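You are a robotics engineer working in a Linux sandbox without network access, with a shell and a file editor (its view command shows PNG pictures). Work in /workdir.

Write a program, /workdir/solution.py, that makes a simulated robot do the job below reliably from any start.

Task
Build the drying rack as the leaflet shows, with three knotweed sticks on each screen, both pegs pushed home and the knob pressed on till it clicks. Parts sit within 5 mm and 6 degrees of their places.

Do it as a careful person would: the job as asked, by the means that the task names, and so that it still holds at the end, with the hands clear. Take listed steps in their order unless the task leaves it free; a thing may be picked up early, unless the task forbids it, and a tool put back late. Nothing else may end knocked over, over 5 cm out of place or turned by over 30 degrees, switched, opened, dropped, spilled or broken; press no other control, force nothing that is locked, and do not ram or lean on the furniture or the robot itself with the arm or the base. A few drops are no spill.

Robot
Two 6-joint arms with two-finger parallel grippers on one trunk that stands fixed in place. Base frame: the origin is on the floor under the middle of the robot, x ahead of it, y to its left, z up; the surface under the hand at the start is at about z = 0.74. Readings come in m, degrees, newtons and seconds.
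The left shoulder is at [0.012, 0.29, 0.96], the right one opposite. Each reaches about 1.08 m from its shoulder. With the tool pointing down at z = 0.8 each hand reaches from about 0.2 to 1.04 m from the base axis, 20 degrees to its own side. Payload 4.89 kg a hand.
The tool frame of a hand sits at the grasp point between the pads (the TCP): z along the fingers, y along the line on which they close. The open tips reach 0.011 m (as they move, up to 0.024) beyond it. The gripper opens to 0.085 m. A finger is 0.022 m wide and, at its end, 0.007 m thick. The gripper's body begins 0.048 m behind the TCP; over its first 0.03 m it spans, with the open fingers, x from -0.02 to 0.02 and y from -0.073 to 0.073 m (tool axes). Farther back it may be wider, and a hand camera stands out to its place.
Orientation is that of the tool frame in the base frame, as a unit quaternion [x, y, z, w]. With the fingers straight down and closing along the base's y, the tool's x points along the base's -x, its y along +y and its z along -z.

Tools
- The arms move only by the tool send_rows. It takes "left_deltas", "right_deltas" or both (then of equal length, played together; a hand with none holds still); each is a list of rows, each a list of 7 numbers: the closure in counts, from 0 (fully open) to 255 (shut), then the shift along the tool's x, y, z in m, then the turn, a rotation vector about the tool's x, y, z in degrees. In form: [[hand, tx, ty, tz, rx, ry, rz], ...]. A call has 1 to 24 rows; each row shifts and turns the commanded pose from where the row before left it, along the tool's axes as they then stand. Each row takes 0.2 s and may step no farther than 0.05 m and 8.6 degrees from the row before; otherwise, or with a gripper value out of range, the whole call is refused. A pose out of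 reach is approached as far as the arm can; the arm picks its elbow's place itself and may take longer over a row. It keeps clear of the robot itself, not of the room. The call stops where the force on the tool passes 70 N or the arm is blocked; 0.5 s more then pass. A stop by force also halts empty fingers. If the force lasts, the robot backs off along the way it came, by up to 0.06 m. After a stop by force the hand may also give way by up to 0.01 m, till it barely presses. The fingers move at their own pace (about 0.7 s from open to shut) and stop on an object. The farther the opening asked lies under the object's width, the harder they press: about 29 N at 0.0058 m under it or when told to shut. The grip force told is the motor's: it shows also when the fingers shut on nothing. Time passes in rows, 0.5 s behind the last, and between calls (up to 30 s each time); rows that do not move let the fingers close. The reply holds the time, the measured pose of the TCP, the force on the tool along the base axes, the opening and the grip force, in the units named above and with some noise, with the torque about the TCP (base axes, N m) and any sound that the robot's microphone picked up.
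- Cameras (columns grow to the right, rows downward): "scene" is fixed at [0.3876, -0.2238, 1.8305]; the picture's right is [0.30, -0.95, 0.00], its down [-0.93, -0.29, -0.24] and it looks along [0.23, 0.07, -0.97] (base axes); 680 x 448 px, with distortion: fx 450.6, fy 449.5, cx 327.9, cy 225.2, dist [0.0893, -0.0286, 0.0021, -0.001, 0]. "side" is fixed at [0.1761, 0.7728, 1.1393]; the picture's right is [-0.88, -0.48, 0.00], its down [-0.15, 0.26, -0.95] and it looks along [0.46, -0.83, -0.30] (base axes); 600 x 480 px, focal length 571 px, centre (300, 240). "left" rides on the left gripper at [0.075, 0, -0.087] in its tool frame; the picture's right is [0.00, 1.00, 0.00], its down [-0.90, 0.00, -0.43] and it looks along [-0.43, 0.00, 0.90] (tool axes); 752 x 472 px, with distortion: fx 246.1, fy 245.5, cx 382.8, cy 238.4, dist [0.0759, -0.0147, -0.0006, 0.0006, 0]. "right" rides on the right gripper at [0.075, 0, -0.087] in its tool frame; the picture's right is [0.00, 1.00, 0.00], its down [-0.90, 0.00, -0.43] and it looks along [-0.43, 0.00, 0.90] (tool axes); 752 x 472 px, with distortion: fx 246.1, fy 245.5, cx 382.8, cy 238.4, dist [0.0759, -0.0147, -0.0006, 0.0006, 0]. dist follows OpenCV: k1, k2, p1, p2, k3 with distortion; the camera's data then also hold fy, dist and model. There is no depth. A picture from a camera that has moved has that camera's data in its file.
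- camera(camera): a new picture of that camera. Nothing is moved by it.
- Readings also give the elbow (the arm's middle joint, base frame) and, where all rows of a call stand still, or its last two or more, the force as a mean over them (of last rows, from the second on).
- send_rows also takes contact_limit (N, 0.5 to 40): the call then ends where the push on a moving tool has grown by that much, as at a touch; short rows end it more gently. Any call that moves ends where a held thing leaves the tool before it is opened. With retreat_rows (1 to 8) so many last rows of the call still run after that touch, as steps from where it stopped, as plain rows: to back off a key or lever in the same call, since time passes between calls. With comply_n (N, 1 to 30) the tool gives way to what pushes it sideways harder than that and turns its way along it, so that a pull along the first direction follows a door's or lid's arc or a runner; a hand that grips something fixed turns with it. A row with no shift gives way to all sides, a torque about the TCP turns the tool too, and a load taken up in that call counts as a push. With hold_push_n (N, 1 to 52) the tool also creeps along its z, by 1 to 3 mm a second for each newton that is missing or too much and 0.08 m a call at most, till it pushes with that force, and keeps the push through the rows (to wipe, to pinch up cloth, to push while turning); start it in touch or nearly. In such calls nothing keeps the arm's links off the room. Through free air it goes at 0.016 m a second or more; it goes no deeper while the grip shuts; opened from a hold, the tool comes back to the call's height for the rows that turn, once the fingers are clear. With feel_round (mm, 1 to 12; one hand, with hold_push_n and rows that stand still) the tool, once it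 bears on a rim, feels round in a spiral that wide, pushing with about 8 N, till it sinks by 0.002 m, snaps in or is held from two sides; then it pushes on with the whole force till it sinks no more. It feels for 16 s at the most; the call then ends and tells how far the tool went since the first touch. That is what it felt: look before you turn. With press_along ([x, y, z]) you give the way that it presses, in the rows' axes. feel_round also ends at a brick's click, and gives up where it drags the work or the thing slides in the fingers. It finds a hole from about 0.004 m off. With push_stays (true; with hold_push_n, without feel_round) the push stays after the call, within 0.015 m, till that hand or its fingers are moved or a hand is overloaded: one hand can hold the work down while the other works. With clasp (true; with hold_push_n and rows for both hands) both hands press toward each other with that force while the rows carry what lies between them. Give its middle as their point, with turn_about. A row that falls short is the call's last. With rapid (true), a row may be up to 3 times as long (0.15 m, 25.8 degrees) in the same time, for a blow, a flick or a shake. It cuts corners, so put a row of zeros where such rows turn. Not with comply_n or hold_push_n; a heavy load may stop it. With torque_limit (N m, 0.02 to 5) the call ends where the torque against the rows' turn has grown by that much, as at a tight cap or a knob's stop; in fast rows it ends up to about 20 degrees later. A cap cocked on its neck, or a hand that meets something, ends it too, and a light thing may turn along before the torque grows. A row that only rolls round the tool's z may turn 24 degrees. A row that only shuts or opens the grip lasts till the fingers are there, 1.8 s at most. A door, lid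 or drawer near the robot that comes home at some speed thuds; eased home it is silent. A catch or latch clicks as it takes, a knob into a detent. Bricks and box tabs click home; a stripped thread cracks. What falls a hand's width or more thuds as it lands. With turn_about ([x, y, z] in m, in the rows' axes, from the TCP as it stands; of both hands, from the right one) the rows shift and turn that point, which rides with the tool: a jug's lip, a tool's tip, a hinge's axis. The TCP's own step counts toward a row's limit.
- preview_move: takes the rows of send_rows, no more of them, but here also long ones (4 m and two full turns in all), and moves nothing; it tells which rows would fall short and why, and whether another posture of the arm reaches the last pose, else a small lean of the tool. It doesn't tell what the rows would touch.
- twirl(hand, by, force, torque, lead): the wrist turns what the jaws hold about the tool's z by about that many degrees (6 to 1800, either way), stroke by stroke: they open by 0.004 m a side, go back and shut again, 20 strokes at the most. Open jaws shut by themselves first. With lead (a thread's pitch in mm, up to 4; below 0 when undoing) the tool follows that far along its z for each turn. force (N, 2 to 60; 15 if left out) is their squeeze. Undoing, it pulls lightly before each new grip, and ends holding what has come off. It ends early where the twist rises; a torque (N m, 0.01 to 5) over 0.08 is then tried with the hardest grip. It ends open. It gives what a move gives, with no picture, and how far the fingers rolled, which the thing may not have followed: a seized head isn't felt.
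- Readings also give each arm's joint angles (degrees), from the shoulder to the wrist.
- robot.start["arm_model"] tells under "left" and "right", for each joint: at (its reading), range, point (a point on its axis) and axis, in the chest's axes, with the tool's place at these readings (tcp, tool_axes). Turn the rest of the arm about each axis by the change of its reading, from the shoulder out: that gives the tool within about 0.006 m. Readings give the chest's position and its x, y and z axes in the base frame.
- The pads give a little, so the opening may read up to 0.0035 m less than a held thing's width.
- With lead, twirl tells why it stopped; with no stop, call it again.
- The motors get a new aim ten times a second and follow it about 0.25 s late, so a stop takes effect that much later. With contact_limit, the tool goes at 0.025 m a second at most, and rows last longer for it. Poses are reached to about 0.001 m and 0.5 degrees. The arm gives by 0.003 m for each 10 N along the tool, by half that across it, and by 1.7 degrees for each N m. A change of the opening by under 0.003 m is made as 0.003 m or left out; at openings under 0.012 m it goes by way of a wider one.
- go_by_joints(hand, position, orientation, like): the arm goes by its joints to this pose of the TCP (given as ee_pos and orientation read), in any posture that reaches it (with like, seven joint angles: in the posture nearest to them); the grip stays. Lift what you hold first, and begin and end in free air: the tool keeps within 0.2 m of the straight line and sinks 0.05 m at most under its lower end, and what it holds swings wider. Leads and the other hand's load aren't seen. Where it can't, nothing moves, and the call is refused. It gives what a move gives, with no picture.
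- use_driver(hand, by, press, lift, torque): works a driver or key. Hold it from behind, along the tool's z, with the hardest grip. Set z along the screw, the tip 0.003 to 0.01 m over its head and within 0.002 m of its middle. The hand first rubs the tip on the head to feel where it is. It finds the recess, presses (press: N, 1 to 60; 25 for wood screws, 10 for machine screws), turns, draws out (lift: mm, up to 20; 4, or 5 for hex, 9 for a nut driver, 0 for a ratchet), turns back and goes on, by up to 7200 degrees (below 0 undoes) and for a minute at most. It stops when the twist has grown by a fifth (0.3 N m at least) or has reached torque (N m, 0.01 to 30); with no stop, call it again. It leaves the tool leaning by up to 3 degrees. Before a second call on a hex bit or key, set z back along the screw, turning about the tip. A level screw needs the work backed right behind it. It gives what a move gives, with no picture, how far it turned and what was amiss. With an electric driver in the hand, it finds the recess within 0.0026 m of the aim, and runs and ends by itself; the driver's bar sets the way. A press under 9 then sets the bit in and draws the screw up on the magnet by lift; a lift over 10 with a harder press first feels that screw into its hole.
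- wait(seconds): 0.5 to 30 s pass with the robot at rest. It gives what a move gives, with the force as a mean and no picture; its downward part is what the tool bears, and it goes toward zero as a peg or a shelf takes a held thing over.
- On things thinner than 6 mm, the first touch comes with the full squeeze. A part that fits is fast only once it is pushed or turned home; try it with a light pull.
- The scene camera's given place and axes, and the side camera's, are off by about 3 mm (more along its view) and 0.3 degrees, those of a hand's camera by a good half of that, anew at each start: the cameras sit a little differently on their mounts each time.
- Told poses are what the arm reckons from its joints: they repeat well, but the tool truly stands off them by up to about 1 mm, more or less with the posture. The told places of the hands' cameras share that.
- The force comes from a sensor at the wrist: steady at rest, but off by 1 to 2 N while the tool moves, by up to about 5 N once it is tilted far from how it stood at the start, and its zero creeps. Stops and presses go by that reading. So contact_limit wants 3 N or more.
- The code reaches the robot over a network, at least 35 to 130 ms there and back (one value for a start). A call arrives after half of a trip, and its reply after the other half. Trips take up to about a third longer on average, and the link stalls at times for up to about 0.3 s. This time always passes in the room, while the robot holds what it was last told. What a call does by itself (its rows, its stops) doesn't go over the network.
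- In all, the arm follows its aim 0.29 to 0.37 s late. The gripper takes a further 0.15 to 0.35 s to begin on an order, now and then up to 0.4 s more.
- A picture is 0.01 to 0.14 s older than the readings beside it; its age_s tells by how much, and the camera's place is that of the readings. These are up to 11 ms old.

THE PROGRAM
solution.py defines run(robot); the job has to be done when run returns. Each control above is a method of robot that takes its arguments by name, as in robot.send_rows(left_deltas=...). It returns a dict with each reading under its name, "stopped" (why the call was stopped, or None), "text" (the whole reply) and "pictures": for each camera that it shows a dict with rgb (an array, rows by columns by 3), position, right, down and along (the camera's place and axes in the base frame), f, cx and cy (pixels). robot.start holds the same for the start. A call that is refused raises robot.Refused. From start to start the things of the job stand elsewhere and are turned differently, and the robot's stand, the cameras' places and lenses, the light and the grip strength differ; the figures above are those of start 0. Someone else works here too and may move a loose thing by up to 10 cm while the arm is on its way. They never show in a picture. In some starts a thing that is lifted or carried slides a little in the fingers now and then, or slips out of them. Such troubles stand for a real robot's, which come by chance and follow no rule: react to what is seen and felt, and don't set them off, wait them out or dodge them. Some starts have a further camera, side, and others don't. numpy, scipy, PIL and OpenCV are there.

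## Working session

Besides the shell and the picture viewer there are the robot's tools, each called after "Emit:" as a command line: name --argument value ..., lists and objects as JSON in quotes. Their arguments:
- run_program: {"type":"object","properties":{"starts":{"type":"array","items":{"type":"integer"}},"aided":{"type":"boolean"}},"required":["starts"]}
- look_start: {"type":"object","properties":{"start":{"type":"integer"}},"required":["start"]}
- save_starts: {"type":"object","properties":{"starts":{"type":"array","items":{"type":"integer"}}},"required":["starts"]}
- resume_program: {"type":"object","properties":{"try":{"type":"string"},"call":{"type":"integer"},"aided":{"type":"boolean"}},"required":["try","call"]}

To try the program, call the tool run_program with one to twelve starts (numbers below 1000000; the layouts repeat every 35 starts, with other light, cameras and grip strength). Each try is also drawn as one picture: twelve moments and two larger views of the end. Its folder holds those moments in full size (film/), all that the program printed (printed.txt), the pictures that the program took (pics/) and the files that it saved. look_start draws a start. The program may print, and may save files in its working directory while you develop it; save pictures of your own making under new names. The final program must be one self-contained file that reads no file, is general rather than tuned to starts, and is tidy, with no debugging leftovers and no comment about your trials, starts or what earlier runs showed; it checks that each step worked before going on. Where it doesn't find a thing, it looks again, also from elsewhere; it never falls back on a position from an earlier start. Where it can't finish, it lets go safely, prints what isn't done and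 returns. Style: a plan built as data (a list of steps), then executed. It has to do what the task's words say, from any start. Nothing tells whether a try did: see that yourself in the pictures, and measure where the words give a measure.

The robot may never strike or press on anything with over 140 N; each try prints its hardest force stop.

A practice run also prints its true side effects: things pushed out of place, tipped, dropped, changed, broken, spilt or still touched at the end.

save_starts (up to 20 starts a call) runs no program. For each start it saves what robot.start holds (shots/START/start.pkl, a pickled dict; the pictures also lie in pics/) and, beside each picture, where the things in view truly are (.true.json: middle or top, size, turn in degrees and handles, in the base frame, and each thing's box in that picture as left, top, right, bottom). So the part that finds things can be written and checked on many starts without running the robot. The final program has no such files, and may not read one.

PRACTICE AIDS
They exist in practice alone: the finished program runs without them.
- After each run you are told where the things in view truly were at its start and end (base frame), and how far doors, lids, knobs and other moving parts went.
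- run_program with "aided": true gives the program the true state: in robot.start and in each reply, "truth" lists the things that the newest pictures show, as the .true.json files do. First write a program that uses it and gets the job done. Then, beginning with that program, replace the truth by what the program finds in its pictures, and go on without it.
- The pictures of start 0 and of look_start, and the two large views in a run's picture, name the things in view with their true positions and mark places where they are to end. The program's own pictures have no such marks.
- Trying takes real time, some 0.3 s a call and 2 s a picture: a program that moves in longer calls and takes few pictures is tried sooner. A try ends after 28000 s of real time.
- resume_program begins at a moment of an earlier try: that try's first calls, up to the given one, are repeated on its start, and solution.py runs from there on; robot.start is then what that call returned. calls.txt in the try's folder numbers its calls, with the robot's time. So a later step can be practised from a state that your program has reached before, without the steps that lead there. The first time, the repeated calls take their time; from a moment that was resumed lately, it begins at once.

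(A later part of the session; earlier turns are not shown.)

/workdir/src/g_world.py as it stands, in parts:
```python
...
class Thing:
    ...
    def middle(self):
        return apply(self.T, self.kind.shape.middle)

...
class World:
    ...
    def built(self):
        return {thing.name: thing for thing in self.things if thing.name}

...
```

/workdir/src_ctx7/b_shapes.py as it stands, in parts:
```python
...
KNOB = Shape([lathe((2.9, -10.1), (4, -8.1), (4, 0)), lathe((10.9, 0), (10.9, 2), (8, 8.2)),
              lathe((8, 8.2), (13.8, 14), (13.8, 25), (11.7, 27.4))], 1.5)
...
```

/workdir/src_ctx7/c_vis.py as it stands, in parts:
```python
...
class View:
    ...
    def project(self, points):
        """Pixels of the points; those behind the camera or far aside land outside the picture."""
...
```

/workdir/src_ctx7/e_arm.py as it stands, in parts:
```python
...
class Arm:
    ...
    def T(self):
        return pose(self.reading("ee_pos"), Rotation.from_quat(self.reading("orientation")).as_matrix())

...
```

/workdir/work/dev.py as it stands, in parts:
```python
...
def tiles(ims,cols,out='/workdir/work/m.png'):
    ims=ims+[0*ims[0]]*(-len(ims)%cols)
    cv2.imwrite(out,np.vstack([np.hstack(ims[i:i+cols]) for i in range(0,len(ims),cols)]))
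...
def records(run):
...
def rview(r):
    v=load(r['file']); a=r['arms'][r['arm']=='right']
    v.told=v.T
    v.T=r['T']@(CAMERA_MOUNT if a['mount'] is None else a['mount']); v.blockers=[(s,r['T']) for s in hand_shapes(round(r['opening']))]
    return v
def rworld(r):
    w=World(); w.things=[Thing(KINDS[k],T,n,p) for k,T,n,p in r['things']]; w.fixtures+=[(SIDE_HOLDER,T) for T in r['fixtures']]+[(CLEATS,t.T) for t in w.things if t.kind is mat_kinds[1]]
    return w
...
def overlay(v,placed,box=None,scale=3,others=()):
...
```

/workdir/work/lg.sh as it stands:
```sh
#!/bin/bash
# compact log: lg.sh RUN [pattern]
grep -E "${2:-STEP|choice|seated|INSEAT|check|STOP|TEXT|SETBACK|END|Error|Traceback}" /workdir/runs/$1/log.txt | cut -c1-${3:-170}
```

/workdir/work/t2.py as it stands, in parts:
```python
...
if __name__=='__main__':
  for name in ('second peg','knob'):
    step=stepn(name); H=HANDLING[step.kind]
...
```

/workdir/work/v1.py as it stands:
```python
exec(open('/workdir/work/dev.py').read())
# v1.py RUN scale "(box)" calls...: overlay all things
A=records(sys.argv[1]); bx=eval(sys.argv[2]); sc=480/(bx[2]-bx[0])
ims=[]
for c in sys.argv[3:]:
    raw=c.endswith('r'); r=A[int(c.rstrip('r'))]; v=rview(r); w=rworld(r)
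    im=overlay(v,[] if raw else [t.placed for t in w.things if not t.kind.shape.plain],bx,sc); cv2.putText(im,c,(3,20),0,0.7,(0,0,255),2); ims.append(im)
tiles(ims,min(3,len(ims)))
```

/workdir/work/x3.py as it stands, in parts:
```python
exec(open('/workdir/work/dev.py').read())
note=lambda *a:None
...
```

```bash
cd /workdir; bash work/lg.sh 029_start211 "STEP|SETBACK|found|check|choice|DROP|seated|near|refit rail" 140 | sed -n '/DROP fit the rail/,$p' | head -32; echo; bash work/lg.sh 029_start230 "STEP|SETBACK|found|check|choice|DROP|seated|near|refit knob" 140 | sed -n '/DROP fit the knob/,$p' | head -30;  echo; bash work/lg.sh 029_start210 "STEP|SETBACK|found|check|choice|DROP|seated|near|load|relay|refit knob|settled" 140 | sed -n '/STEP fit the knob/,$p' | head -60
```

```text
[343] DROP fit the rail travel 0.94 [676.0, -144.0, 998.0] 
[344] SETBACK fit the rail the rail has slipped out of the fingers
[344] STEP fit the rail cpu 154 real 1071
[375] found rail e0.39 c0.80 n288 at [670.9, 585.5, 740.0] h-0.1
[375] choice left wanted 1.4 rank 0 0 0 spin 1 opening 60 seat 0
[381] refit rail e0.26 c0.13 n343 at [671.2, 591.1, 741.5] h-0.5 d[0.4, 5.6, 1.6] r[-0.1, -0.2, -0.4]
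[381] refit rail e0.26 c0.13 n337 at [671.2, 591.2, 741.3] h-0.4 d[0.3, 5.7, 1.4] r[0.1, -0.6, -0.3]
[381] refit rail e0.26 c0.13 n343 at [671.3, 591.2, 741.6] h179.5 d[0.4, 5.7, 1.7] r[-0.1, -0.0, 179.6]
[381] near []
[381] SETBACK fit the rail the rail is not where it was
[381] STEP fit the rail cpu 160 real 1146
[466] found rail e0.37 c0.81 n277 at [659.5, 585.5, 740.0] h0.1
[466] choice left wanted 1.4 rank 0 0 0 spin 1 opening 60 seat 0
[472] refit rail e0.27 c0.14 n343 at [661.2, 591.1, 738.9] h-0.2 d[1.8, 5.5, -1.1] r[0.0, 0.1, -0.3]
[472] refit rail e0.27 c0.12 n336 at [661.2, 591.3, 739.4] h-0.2 d[1.8, 5.7, -0.6] r[0.3, -0.8, -0.3]
[472] refit rail e0.26 c0.13 n355 at [661.6, 591.3, 740.8] h179.6 d[2.1, 5.8, 0.8] r[1.3, -0.0, 179.5]
[472] near []
[472] SETBACK fit the rail the rail is not where it was
[472] STEP fit the rail cpu 205 real 1360
[557] found rail e0.38 c0.78 n301 at [670.8, 586.1, 740.0] h-0.1
[557] choice left wanted 1.4 rank 0 0 0 spin 1 opening 60 seat 0
[563] refit rail e0.25 c0.15 n337 at [671.0, 591.1, 741.4] h0.1 d[0.2, 5.1, 1.4] r[-0.1, -0.4, 0.1]
[563] refit rail e0.24 c0.15 n336 at [670.5, 590.9, 739.5] h0.3 d[-0.3, 4.8, -0.4] r[-0.3, -2.1, 0.3]
[563] refit rail e0.25 c0.15 n337 at [671.0, 591.2, 741.3] h-180.0 d[0.2, 5.1, 1.3] r[0.5, 0.1, -179.9]
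[563] near []
[563] SETBACK fit the rail the rail is not where it was
[563] STEP fit the rail cpu 251 real 1609
[648] found rail e0.40 c0.80 n271 at [670.7, 584.8, 740.0] h-0.2
[648] choice left wanted 1.4 rank 0 0 0 spin 1 opening 60 seat 0
[654] refit rail e0.26 c0.16 n343 at [671.1, 590.5, 740.6] h0.1 d[0.4, 5.7, 0.6] r[-0.4, -0.1, 0.3]
[654] refit rail e0.26 c0.11 n354 at [679.8, 590.5, 739.9] h0.2 d[9.1, 5.7, -0.1] r[0.1, -0.5, 0.4]
[654] refit rail e0.26 c0.16 n343 at [671.2, 590.5, 740.6] h-179.9 d[0.5, 5.7, 0.6] r[0.1, -0.5, -179.7]

[499] DROP fit the knob near 0.46 [657.0, -163.0, 970.0] 
[500] SETBACK fit the knob the knob has slipped out of the fingers
[501] STEP fit the knob cpu 155 real 1439
[559] found knob e0.32 c0.56 n402 at [660.8, -158.3, 942.3] h-178.4
[559] choice right wanted 1.4 rank 7 0 60 spin 0 opening 43.6 seat 1
[563] refit knob e0.30 c0.77 n110 at [657.2, -156.9, 942.8] h-179.8 d[-3.6, 1.4, 0.5] r[-0.0, -0.4, -2.1]
[563] refit knob e0.30 c0.78 n106 at [656.5, -157.8, 939.7] h-177.9 d[-4.3, 0.5, -2.6] r[0.0, -0.9, 0.5]
[563] refit knob e0.21 c0.57 n130 at [687.0, -149.4, 943.1] h3.0 d[26.2, 8.9, 0.8] r[-1.6, -0.1, -178.4]
[563] near []
[566] refit knob e0.31 c0.74 n238 at [656.4, -157.5, 946.8] h-179.4 d[-0.8, -0.6, 4.0] r[0.1, -0.9, 1.8]
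[566] refit knob e0.32 c0.74 n238 at [656.5, -158.2, 946.1] h157.1 d[-0.7, -1.3, 3.2] r[0.3, -3.4, 3.9]
[566] refit knob e0.28 c0.63 n294 at [686.9, -148.2, 941.7] h2.7 d[29.8, 8.7, -1.1] r[-0.8, -0.0, -177.3]
[566] near []
[569] refit knob e0.31 c0.75 n350 at [656.4, -158.0, 945.9] h61.3 d[-0.0, 0.2, -0.1] r[0.1, -0.6, -0.8]
[569] refit knob e0.31 c0.75 n350 at [656.4, -158.0, 945.6] h29.5 d[-0.1, 0.2, -0.5] r[0.4, -1.4, -0.7]
[569] refit knob e0.20 c0.55 n420 at [677.5, -154.9, 947.6] h-6.6 d[21.1, 3.4, 1.6] r[1.8, -0.0, -179.9]
[569] near []
[574] refit knob e0.20 c0.55 n92 at [653.7, -158.2, 970.2] h-134.4 d[-1.2, -0.1, -0.4] r[0.0, -0.4, 0.0]
[574] refit knob e0.20 c0.37 n92 at [653.7, -158.1, 969.5] h-140.7 d[-1.1, 0.1, -1.2] r[0.0, -1.8, -0.1]
[574] refit knob e0.24 c0.68 n93 at [654.3, -159.1, 980.9] h-158.0 d[-0.5, -0.9, 10.3] r[0.3, -9.2, -0.9]
[578] refit knob e0.17 c0.50 n94 at [674.2, -158.2, 960.2] h170.6 d[0.0, 0.0, -0.1] r[-0.0, 0.0, 0.0]
[578] refit knob e0.29 c0.64 n110 at [673.8, -158.2, 966.5] h170.6 d[-0.5, -0.0, 6.2] r[0.4, 2.2, 0.0]
[578] refit knob e0.29 c0.65 n122 at [670.9, -157.4, 965.5] h170.6 d[-3.3, 0.8, 5.1] r[1.8, 10.2, 0.0]
[581] refit knob e0.21 c0.72 n111 at [675.0, -158.0, 960.9] h170.1 d[-0.0, 0.0, 0.1] r[0.0, 0.0, 0.0]
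[581] refit knob e0.23 c0.71 n125 at [674.6, -157.8, 961.1] h170.1 d[-0.4, 0.2, 0.3] r[0.5, 2.7, -0.0]
[581] refit knob e0.28 c0.71 n133 at [671.1, -157.0, 961.3] h170.0 d[-3.9, 1.0, 0.5] r[2.8, 15.8, -0.1]
[584] refit knob e0.22 c0.71 n135 at [675.1, -158.1, 960.6] h170.2 d[-0.0, 0.2, 0.1] r[0.0, 0.0, 0.0]
[584] refit knob e0.23 c0.71 n139 at [674.6, -158.1, 960.4] h170.2 d[-0.5, 0.2, -0.1] r[0.3, 1.8, -0.0]
[584] refit knob e0.21 c0.72 n131 at [676.6, -158.4, 959.7] h170.2 d[1.5, -0.2, -0.7] r[-1.3, -7.8, 0.0]
[586] refit knob e0.34 c0.72 n89 at [675.3, -158.0, 940.2] h170.2 d[0.0, 0.1, 0.1] r[0.0, 0.0, 0.0]

[527] STEP fit the knob cpu 199 real 1596
[527] choice left wanted 1.4 rank 15 0 -82 spin 1 opening 43.6 seat 4
[535] refit knob e0.68 c0.82 n129 at [833.8, 112.4, 756.5] h-95.7 d[0.1, -1.0, 0.3] r[0.1, 0.2, -3.0]
[535] refit knob e0.67 c0.83 n130 at [833.7, 112.3, 756.3] h-97.9 d[0.1, -1.0, 0.1] r[0.6, 0.3, -3.3]
[535] refit knob e0.31 c0.78 n168 at [833.0, 138.4, 755.0] h90.8 d[-0.7, 25.1, -1.3] r[0.1, 1.4, -177.3]
[535] settled e0.00 c0.00 n0 at [833.8, 112.1, 756.3] h-94.2 d[-0.0, -0.2, -0.3] r[-0.1, -0.2, -0.1]
[540] refit knob e0.77 c0.78 n86 at [833.6, 111.3, 806.2] h-95.9 d[0.1, -0.2, -0.1] r[-1.4, 0.1, 0.1]
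[540] refit knob e0.77 c0.78 n87 at [833.5, 111.1, 806.1] h-95.8 d[0.0, -0.4, -0.3] r[-2.0, 0.2, 0.1]
[540] refit knob e0.77 c0.78 n87 at [833.5, 110.9, 806.0] h-95.7 d[0.0, -0.6, -0.3] r[-2.2, 0.2, 0.1]
[540] load [ 0.1 -0.1 -0.2 -0.1  1.4 -0. ] 0.77
[544] refit knob e0.67 c0.87 n84 at [741.8, -51.9, 960.7] h19.7 d[0.6, 0.1, 0.5] r[-0.1, -0.3, -0.0]
[544] refit knob e0.67 c0.87 n86 at [742.4, -51.7, 960.7] h19.7 d[1.2, 0.3, 0.5] r[0.6, -2.2, 0.0]
[544] refit knob e0.68 c0.88 n86 at [742.4, -51.6, 960.7] h19.7 d[1.2, 0.3, 0.5] r[0.7, -2.4, 0.0]
[544] load [ 0.6 -0.1  0.5 -0.2 -0.2 -0. ] 0.67
[546] refit knob e0.58 c0.89 n84 at [740.5, -54.9, 940.2] h19.7 d[-0.1, 0.0, -0.1] r[-0.1, -0.0, 0.0]
[546] refit knob e0.58 c0.89 n84 at [740.6, -54.8, 940.1] h19.7 d[0.1, 0.1, -0.3] r[-0.0, -0.2, 0.0]
[546] refit knob e0.58 c0.89 n84 at [740.6, -54.8, 940.1] h19.7 d[0.1, 0.1, -0.3] r[-0.0, -0.2, 0.0]
[546] load [-0.1  0.  -0.1 -0.1 -0.   0. ] 0.58
[548] seated [ 8.9 -0.1 -0.9 -1.6 -0.5  0.4]
[550] refit knob e0.55 c0.88 n86 at [741.1, -54.1, 941.0] h19.7 d[0.4, 0.3, 0.4] r[-0.0, -0.2, 0.0]
[550] refit knob e0.54 c0.87 n92 at [741.2, -54.1, 941.1] h19.7 d[0.5, 0.3, 0.5] r[0.2, -0.9, 0.0]
[550] refit knob e0.54 c0.87 n92 at [741.2, -54.1, 941.1] h19.7 d[0.5, 0.3, 0.5] r[0.3, -1.1, 0.0]
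[550] load [ 0.5  0.1  0.5 -0.1 -0.9  0. ] 0.54
[552] SETBACK fit the knob the knob has slipped out of the fingers
[553] STEP fit the knob cpu 204 real 1659
[583] found knob e0.58 c0.68 n506 at [805.2, 364.3, 758.7] h-150.2
[583] choice left wanted 1.4 rank 3 0 -82 spin 1 opening 43.6 seat 4
[590] refit knob e0.80 c0.86 n130 at [804.3, 362.5, 758.7] h-150.7 d[-0.9, -1.8, 0.1] r[-0.3, 0.5, -0.4]
[590] refit knob e0.80 c0.87 n130 at [803.8, 362.2, 758.2] h-151.7 d[-1.5, -2.0, -0.4] r[-0.2, 1.0, -0.5]
[590] refit knob e0.29 c0.86 n174 at [829.0, 376.0, 759.5] h34.3 d[23.8, 11.8, 0.9] r[0.2, -0.5, -174.2]
[590] settled e0.00 c0.00 n0 at [805.1, 362.9, 759.5] h-150.5 d[0.8, 0.4, 0.7] r[0.2, -0.6, 0.0]
[595] refit knob e0.84 c0.81 n85 at [805.2, 362.8, 808.3] h-151.4 d[-0.0, 0.0, -0.5] r[0.1, -0.1, 0.0]
[595] refit knob e0.84 c0.81 n87 at [805.1, 362.8, 808.3] h-151.5 d[-0.1, -0.0, -0.5] r[-0.0, 0.1, 0.0]
[595] refit knob e0.84 c0.82 n87 at [805.1, 362.8, 808.3] h-151.5 d[-0.1, -0.0, -0.5] r[-0.0, 0.0, 0.0]
[595] load [ 0.5  0.   0.1 -0.  -0.1 -0. ] 0.84
[599] refit knob e0.58 c0.90 n87 at [741.0, -53.0, 961.3] h19.4 d[0.1, -0.0, 0.1] r[-0.0, 0.0, -0.0]
[599] refit knob e0.57 c0.89 n89 at [740.5, -53.2, 961.3] h19.4 d[-0.4, -0.2, 0.1] r[-0.6, 1.5, -0.0]
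[599] refit knob e0.58 c0.89 n89 at [740.5, -53.2, 961.3] h19.4 d[-0.4, -0.2, 0.1] r[-0.7, 1.7, -0.0]
[599] load [ 0.1 -0.   0.1 -0.   0.   0. ] 0.58
[601] refit knob e0.54 c0.90 n87 at [742.0, -55.0, 941.2] h19.5 d[-0.2, -0.0, -0.0] r[-0.2, 0.3, -0.0]
[601] refit knob e0.55 c0.90 n89 at [741.5, -55.2, 941.3] h19.5 d[-0.7, -0.2, 0.0] r[-0.7, 1.7, -0.0]
[601] refit knob e0.55 c0.90 n90 at [741.5, -55.2, 941.3] h19.5 d[-0.7, -0.2, 0.0] r[-0.8, 1.9, -0.0]
[601] load [-0.7  0.   0.  -0.1  1.9  0. ] 0.55
[601] SETBACK fit the knob the knob sits badly in the fingers
[602] STEP fit the knob cpu 215 real 1796
[606] refit knob e0.80 c0.81 n89 at [805.0, 361.7, 815.2] h-151.0 d[-0.0, 0.0, -0.3] r[0.2, -0.4, 0.0]
[606] refit knob e0.82 c0.82 n87 at [804.8, 361.6, 814.9] h-150.6 d[-0.2, -0.1, -0.6] r[0.6, -1.3, 0.1]
[606] refit knob e0.82 c0.82 n87 at [804.8, 361.6, 814.8] h-150.5 d[-0.2, -0.1, -0.7] r[0.7, -1.5, 0.1]
[606] load [ 0.3  0.   0.1 -0.  -0.4 -0. ] 0.8
[608] refit knob e0.81 c0.81 n89 at [805.2, 362.0, 789.2] h-150.8 d[-0.1, -0.0, -0.1] r[0.1, -0.3, 0.0]
[608] refit knob e0.82 c0.82 n87 at [805.1, 362.0, 789.0] h-150.5 d[-0.2, -0.1, -0.4] r[0.5, -1.1, 0.0]
[608] refit knob e0.83 c0.82 n87 at [805.1, 362.0, 789.0] h-150.4 d[-0.2, -0.1, -0.4] r[0.6, -1.3, 0.0]
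[608] load [ 0.2 -0.  -0.1 -0.  -0.3 -0. ] 0.81
[610] seated [ 0.3 -0.4  0.3 -2.5  4.   0.1]
[612] choice left wanted 1.4 rank 3 0 -82 spin 1 opening 34.6 seat 4
[616] refit knob e0.79 c0.86 n130 at [804.8, 363.2, 758.3] h-151.3 d[-0.2, 0.5, -0.7] r[-0.2, 0.5, -0.6]
[616] refit knob e0.79 c0.86 n130 at [804.8, 363.1, 758.3] h-152.6 d[-0.3, 0.5, -0.7] r[0.0, 0.8, -0.7]
[616] refit knob e0.31 c0.86 n174 at [831.0, 376.8, 759.6] h33.6 d[26.0, 14.2, 0.6] r[-1.1, -1.1, -175.0]
[616] settled e0.00 c0.00 n0 at [806.5, 364.0, 759.8] h-151.4 d[1.7, 0.8, 1.5] r[0.4, -0.7, -0.0]
[621] refit knob e0.82 c0.79 n87 at [805.4, 364.0, 809.5] h-152.5 d[-0.7, -0.4, -0.1] r[-0.1, 0.2, 0.1]
```

```bash
cd /workdir; awk -F'[][]' '($2>=542 && $2<=553) || ($2>=672 && $2<=691)' runs/029_start210/log.txt | grep -v "told-tool\|refit" | cut -c1-175; grep -h "choice" runs/02[678]_start*/log.txt | grep -E "opening (43.6|34.6)" | awk '{print $5,$7,$9,$15}' | sort | uniq -c | sort -rn; python work/v1.py 029_start210 "(230,130,530,380)" 544r 546r 546 550r 550 601
```

```text
[542]   mv l 24  t 991.9 [874.8, -13.4, 983.7] err [-0.5, 0.4, -0.5] 0.22 F [-1.4, 0.5, -0.7] w 26.5 M [0.01, -0.19, -0.09] 
[543]   mv l 9  t 994.4 [718.2, -60.0, 981.1] err [-0.1, -0.1, -0.3] 0.37 F [-2.5, 0.6, -1.1] w 26.5 M [0.06, -0.21, -0.22] 
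[544] load [ 0.6 -0.1  0.5 -0.2 -0.2 -0. ] 0.67
[544] rack e0.41 c0.00 n105 at [740.7, -54.4, 771.8] h-95.1 d[-0.6, -2.7, -0.2] r[0.0, 0.0, 0.3]
[545]   mv l 1 {'contact_limit': 8} t 996.5 [717.0, -63.2, 960.8] err [-0.2, -0.4, -0.2] 0.31 F [-2.7, 0.9, -0.9] w 26.5 M [0.05, -0.17, -0.28] 
[546] load [-0.1  0.  -0.1 -0.1 -0.   0. ] 0.58
[546] rack e0.40 c0.00 n188 at [741.0, -54.9, 772.0] h-95.1 d[0.3, -0.5, 0.0] r[-0.0, -0.0, 0.1]
[547]   mv l 1 {'contact_limit': 8} t 998.2 [717.1, -63.1, 961.0] err [-0.4, -0.2, -0.2] 0.34 F [-2.4, 0.8, -1.2] w 26.5 M [0.06, -0.2, -0.25] 
[548]   mv l 5 {'contact_limit': 8} t 1000.1 [717.7, -62.8, 955.1] err [0.2, 0.1, 8.9] 0.1 F [-2.2, 1.4, -0.5] w 26.5 M [0.08, -0.26, -0.33] STOP stopped in row 5 (left hand):
[548] seated [ 8.9 -0.1 -0.9 -1.6 -0.5  0.4]
[549]   mv l 1 {'contact_limit': 12} t 1001.0 [717.4, -62.7, 961.3] err [-0.1, 0.2, 0.1] 0.19 F [-2.0, 1.1, -1.2] w 26.5 M [0.04, -0.22, -0.28] 
[550] load [ 0.5  0.1  0.5 -0.1 -0.9  0. ] 0.54
[550] rack e0.39 c0.00 n191 at [740.6, -54.6, 771.8] h-95.3 d[-0.4, 0.3, -0.2] r[0.0, 0.0, -0.2]
[551]   mv l 1 {'contact_limit': 8} t 1002.6 [717.4, -62.6, 961.4] err [0.2, 0.3, 0.3] 0.38 F [-2.0, 0.7, -1.4] w 26.5 M [0.06, -0.24, -0.25] 
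[552]   mv l 5 {'contact_limit': 8} t 1004.5 [717.1, -63.0, 955.1] err [-0.1, -0.1, 9.0] 0.41 F [-1.8, 0.9, -1.2] w 20.0 M [0.07, -0.2, -0.25] STOP stopped in row 5 (left hand
[552] SETBACK fit the knob the knob has slipped out of the fingers
[553]   mv l 2  t 1005.6 [675.0, -77.7, 961.0] err [-0.1, 0.4, 0.0] 0.66 F [-1.4, 0.8, -0.5] w 20.0 M [0.03, -0.14, -0.22] 
[553] STEP fit the knob cpu 204 real 1659
[672]   mv l 23  t 1197.7 [848.3, 381.8, 820.9] err [-0.5, -0.1, -1.6] 0.16 F [-0.8, -0.3, -0.9] w 43.5 M [0.03, -0.11, 0.01] 
[673] near ['e0.79 c0.82 n130 at [806.7, 364.5, 759.5] h-151.7']
[673] settled e0.00 c0.00 n0 at [806.7, 364.5, 759.5] h-151.8 d[1.0, 0.4, 0.8] r[-2.0, -1.9, 0.6]
[674]   mv l 1  t 1200.1 [839.9, 380.3, 800.8] err [0.4, 0.7, 0.6] 0.35 F [-1.0, -0.6, 0.5] w 43.5 M [0.11, -0.19, 0.01] 
[675]   mv l 1 {'contact_limit': 6} t 1201.8 [831.1, 376.0, 777.3] err [0.2, 0.6, 0.2] 0.27 F [-0.2, -0.6, 0.1] w 43.5 M [0.1, -0.06, -0.01] 
[676]   mv l 1  t 1203.8 [830.6, 375.3, 777.2] err [-0.4, -0.3, 0.0] 0.18 F [-0.9, -1.1, 0.1] w 26.7 M [0.15, -0.16, -0.01] 
[677]   mv l 2  t 1205.0 [830.1, 375.2, 827.0] err [-0.5, -0.1, -0.2] 0.15 F [-0.7, -0.3, -0.5] w 26.7 M [0.04, -0.12, 0.0] 
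[678] load [ 0.8 -0.1  0.2 -0.1  0.1 -0. ] 0.83
[680]   mv l 24  t 1211.4 [696.1, 113.9, 1100.3] err [-1.2, -0.1, 0.4] 0.34 F [-2.6, 0.3, -0.7] w 26.7 M [0.02, -0.3, -0.14] 
[681]   mv l 8  t 1213.7 [719.9, -60.7, 981.4] err [0.3, 0.3, -0.2] 0.07 F [-2.0, 0.3, -1.5] w 26.7 M [0.09, -0.23, -0.17] 
[682] load [ 0.1  0.1  0.1 -0.  -0.   0. ] 0.61
[682] rack e0.39 c0.00 n110 at [741.9, -54.5, 771.7] h-94.8 d[-0.9, -1.7, -0.3] r[-0.0, -0.0, 0.4]
[683]   mv l 1 {'contact_limit': 8} t 1215.9 [719.1, -63.7, 960.8] err [0.4, -0.7, -0.6] 0.15 F [-2.2, 1.2, -0.7] w 26.7 M [0.04, -0.16, -0.29] 
[684] load [-0.2 -0.1 -0.1 -0.1  0.4 -0. ] 0.54
[684] rack e0.42 c0.00 n194 at [741.6, -54.6, 771.7] h-95.4 d[-0.3, -0.1, -0.3] r[-0.0, 0.0, -0.6]
[685]   mv l 1 {'contact_limit': 8} t 1217.5 [718.3, -62.9, 961.9] err [-0.0, 0.2, 0.6] 0.21 F [-1.1, 0.9, -1.4] w 26.7 M [0.08, -0.23, -0.2] 
[686]   mv l 5 {'contact_limit': 8} t 1219.4 [718.5, -62.3, 954.6] err [0.2, 0.8, 8.3] 0.39 F [-2.4, 1.1, -0.5] w 25.3 M [0.03, -0.11, -0.31] STOP stopped in row 5 (left hand)
[686] seated [ 8.3 -0.7 -0.7  4.7  2.8 -4.1]
[687]   mv l 1 {'contact_limit': 12} t 1220.4 [717.7, -64.0, 961.8] err [-0.6, -0.9, 0.5] 0.54 F [-2.1, 0.4, -1.9] w 25.3 M [0.1, -0.3, -0.2] 
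[688] load [ 1.   0.   2.8 -0.  -0.2  0. ] 0.41
[688] rack e0.43 c0.00 n189 at [741.5, -54.8, 771.6] h-95.5 d[-0.1, -0.2, -0.4] r[-0.0, 0.0, -0.1]
[689]   mv l 1 {'contact_limit': 8} t 1221.9 [717.7, -63.6, 958.2] err [0.3, -0.0, -0.3] 0.27 F [-2.4, 0.8, -1.1] w 25.3 M [0.06, -0.21, -0.25] 
[690]   mv l 5 {'contact_limit': 8} t 1223.7 [717.8, -63.6, 953.9] err [0.4, 0.0, 10.4] 0.21 F [-1.6, 0.9, -1.4] w 18.5 M [0.06, -0.25, -0.26] STOP stopped in row 5 (left hand
[690] SETBACK fit the knob the knob has slipped out of the fingers
[691]   mv l 2  t 1224.8 [675.4, -79.0, 959.4] err [-0.3, -0.6, -0.5] 0.16 F [-1.7, 1.1, -0.6] w 21.5 M [0.04, -0.14, -0.26] 
[691] STEP fit the knob cpu 228 real 2003
      4 1.4 0 15 1
      3 1.4 4 48 1
      2 1.4 3 -82 2
      1 1.4 16 48 1
```

View /workdir/work/m.png

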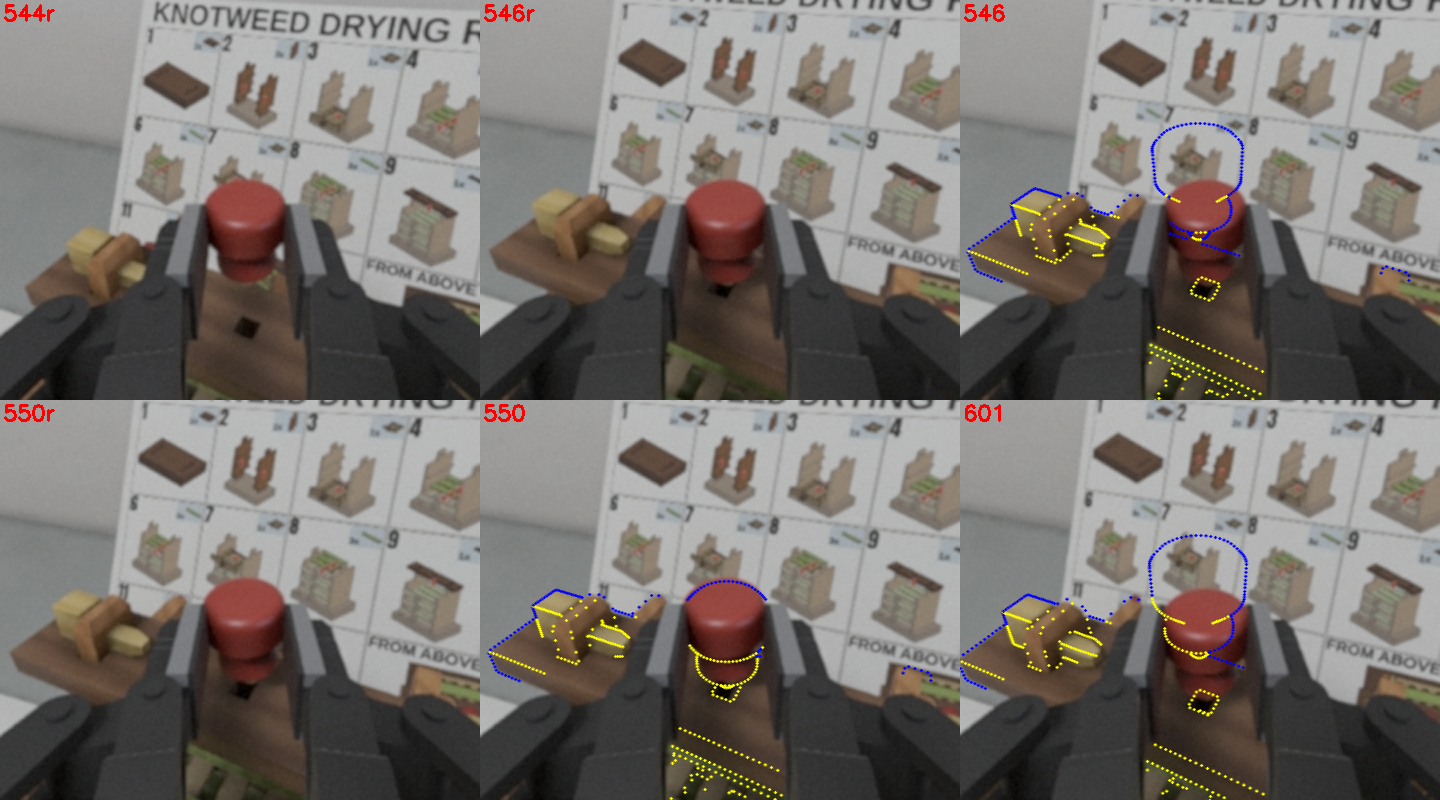

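```bash
cd /workdir; cat > work/x4.py <<'E'
import re,glob,collections,numpy as np,sys
S=collections.defaultdict(list)
for f in sorted(glob.glob(sys.argv[1] if len(sys.argv)>1 else '/workdir/runs/02[6789]_start*/log.txt')):
    step='';cur=None;ch=''
    for l in open(f):
        if ' STEP ' in l: step=l.split(' STEP ')[1].split(' cpu')[0]; cur=None
        if '] choice' in l: ch=l.split('rank')[1].split('spin')[0]
        m=re.search(r'\] seated \[(.*)\]',l)
        if m:
            d=np.linalg.norm([float(x) for x in m[1].split()[:3]])
            if cur is None: cur=[]; S[re.sub(r'(first|second|front|back|middle(?= stick)) ','',step)].append((f.split('/')[-2][-3:],ch,cur))
            cur.append(round(d,1))
for k,v in S.items():
    print(k.ljust(40),len(v),dict(collections.Counter(len(c) for _,_,c in v)))
print([(a,b,[float(x) for x in c]) for a,b,c in S['fit the knob']])
print([(a,b,[float(x) for x in c]) for a,b,c in S['fit the peg'] if len(c)>1])
E
python work/x4.py
```

```text
Traceback (most recent call last):
  File "/workdir/work/x4.py", line 7, in <module>
    if '] choice' in l: ch=l.split('rank')[1].split('spin')[0]
                           ~~~~~~~~~~~~~~~^^^
IndexError: list index out of range
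```

```bash
cd /workdir; sed -i "s/if '\] choice' in l:/if '] choice' in l and 'rank' in l:/" work/x4.py; python work/x4.py
```

```text
fit the side                             82 {1: 66, 2: 9, 6: 6, 3: 1}
fit the bottom screen                    36 {1: 36}
fit the stick of the bottom screen       110 {1: 107, 6: 3}
fit the middle screen                    34 {1: 34}
fit the stick of the middle screen       102 {1: 102}
fit the top screen                       34 {1: 34}
fit the stick of the top screen          102 {1: 102}
fit the rail                             31 {1: 31}
fit the peg                              64 {1: 55, 2: 3, 4: 1, 6: 5}
fit the knob                             30 {1: 27, 3: 1, 6: 1, 2: 1}
make room round the base                 4 {1: 4}
[('106', '', [1.5]), ('109', '', [2.2]), ('111', '', [1.4]), ('118', '', [2.1]), ('121', '', [1.5]), ('122', '', [2.0]), ('130', '', [1.4]), ('143', '', [1.5]), ('148', '', [2.6]), ('149', '', [2.6]), ('150', '', [2.6]), ('151', '', [2.0]), ('152', '', [10.4, 10.3, 1.6]), ('158', '', [1.7]), ('171', '', [2.0]), ('194', ' 16 0 48 ', [10.3, 10.2, 10.5, 10.6, 10.5, 2.5]), ('197', ' 0 0 15 ', [1.3]), ('198', ' 3 0 -82 ', [2.3]), ('199', ' 4 0 48 ', [1.6]), ('201', ' 0 0 15 ', [2.4]), ('202', ' 3 0 -82 ', [2.9]), ('204', ' 4 0 48 ', [1.6]), ('205', ' 0 0 15 ', [2.8]), ('207', ' 0 0 15 ', [1.6]), ('209', ' 4 0 48 ', [1.7]), ('210', ' 15 0 -82 ', [8.9]), ('210', ' 3 0 -82 ', [0.6]), ('210', ' 3 0 -82 ', [0.6, 8.4]), ('230', ' 7 0 60 ', [2.0]), ('230', ' 0 0 15 ', [0.5])]
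[('111', '', [0.7, 0.3]), ('149', '', [5.6, 3.6, 4.7, 1.6]), ('155', '', [5.6, 0.8]), ('155', '', [14.7, 13.5, 14.0, 15.2, 12.6, 14.7]), ('155', '', [13.5, 15.1, 13.4, 15.2, 13.6, 14.2]), ('158', '', [5.8, 2.1]), ('203', ' 0 180 10 ', [7.5, 9.6, 7.8, 8.3, 7.9, 8.4]), ('203', ' 8 0 0 ', [9.4, 11.2, 10.4, 9.5, 9.3, 9.3]), ('203', ' 8 0 0 ', [9.4, 9.2, 9.1, 8.7, 7.9, 9.1])]
```

```bash
cd /workdir; cat > work/x5.py <<'E'
exec(open('/workdir/work/dev.py').read())
ims=[]
for run in sorted(glob.glob('/workdir/runs/02[789]_start*')):
    run=run.split('/')[-1]
    if run[-3:] not in sys.argv[1:]: continue
    A=records(run); cs=sorted(A); n=0
    for c,c2 in zip(cs,cs[1:]):
        r=A[c]; a=r['arms'][r['arm']=='right']; w=rworld(A[c2]); b=w.built()
        if a['load'] is None or 'second peg' not in b: continue
        if np.linalg.norm((r['T']@a['in_hand'])[:2,3]-b['base'].T[:2,3])>0.02: continue
        n+=1
        if n>2: break
        v=rview(r); K=r['T']@A[c2]['arms'][r['arm']=='right']['in_hand']
        p=(v.project(b['rail'].T[:3,3]+0.012*Z)*0.5+0.5*v.project(K[:3,3])).astype(int)
        bx=(p[0]-45,p[1]-45,p[0]+45,p[1]+45)
        im=overlay(v,[b['rail'].placed,(KNOB,K)],bx,300/90); cv2.putText(im,run[-3:]+' '+str(c),(3,16),0,0.5,(0,0,255),1); ims.append(im)
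tiles(ims,4)
E
python work/x5.py 152 194 210 199 198 197
```

```text
(no output)
```

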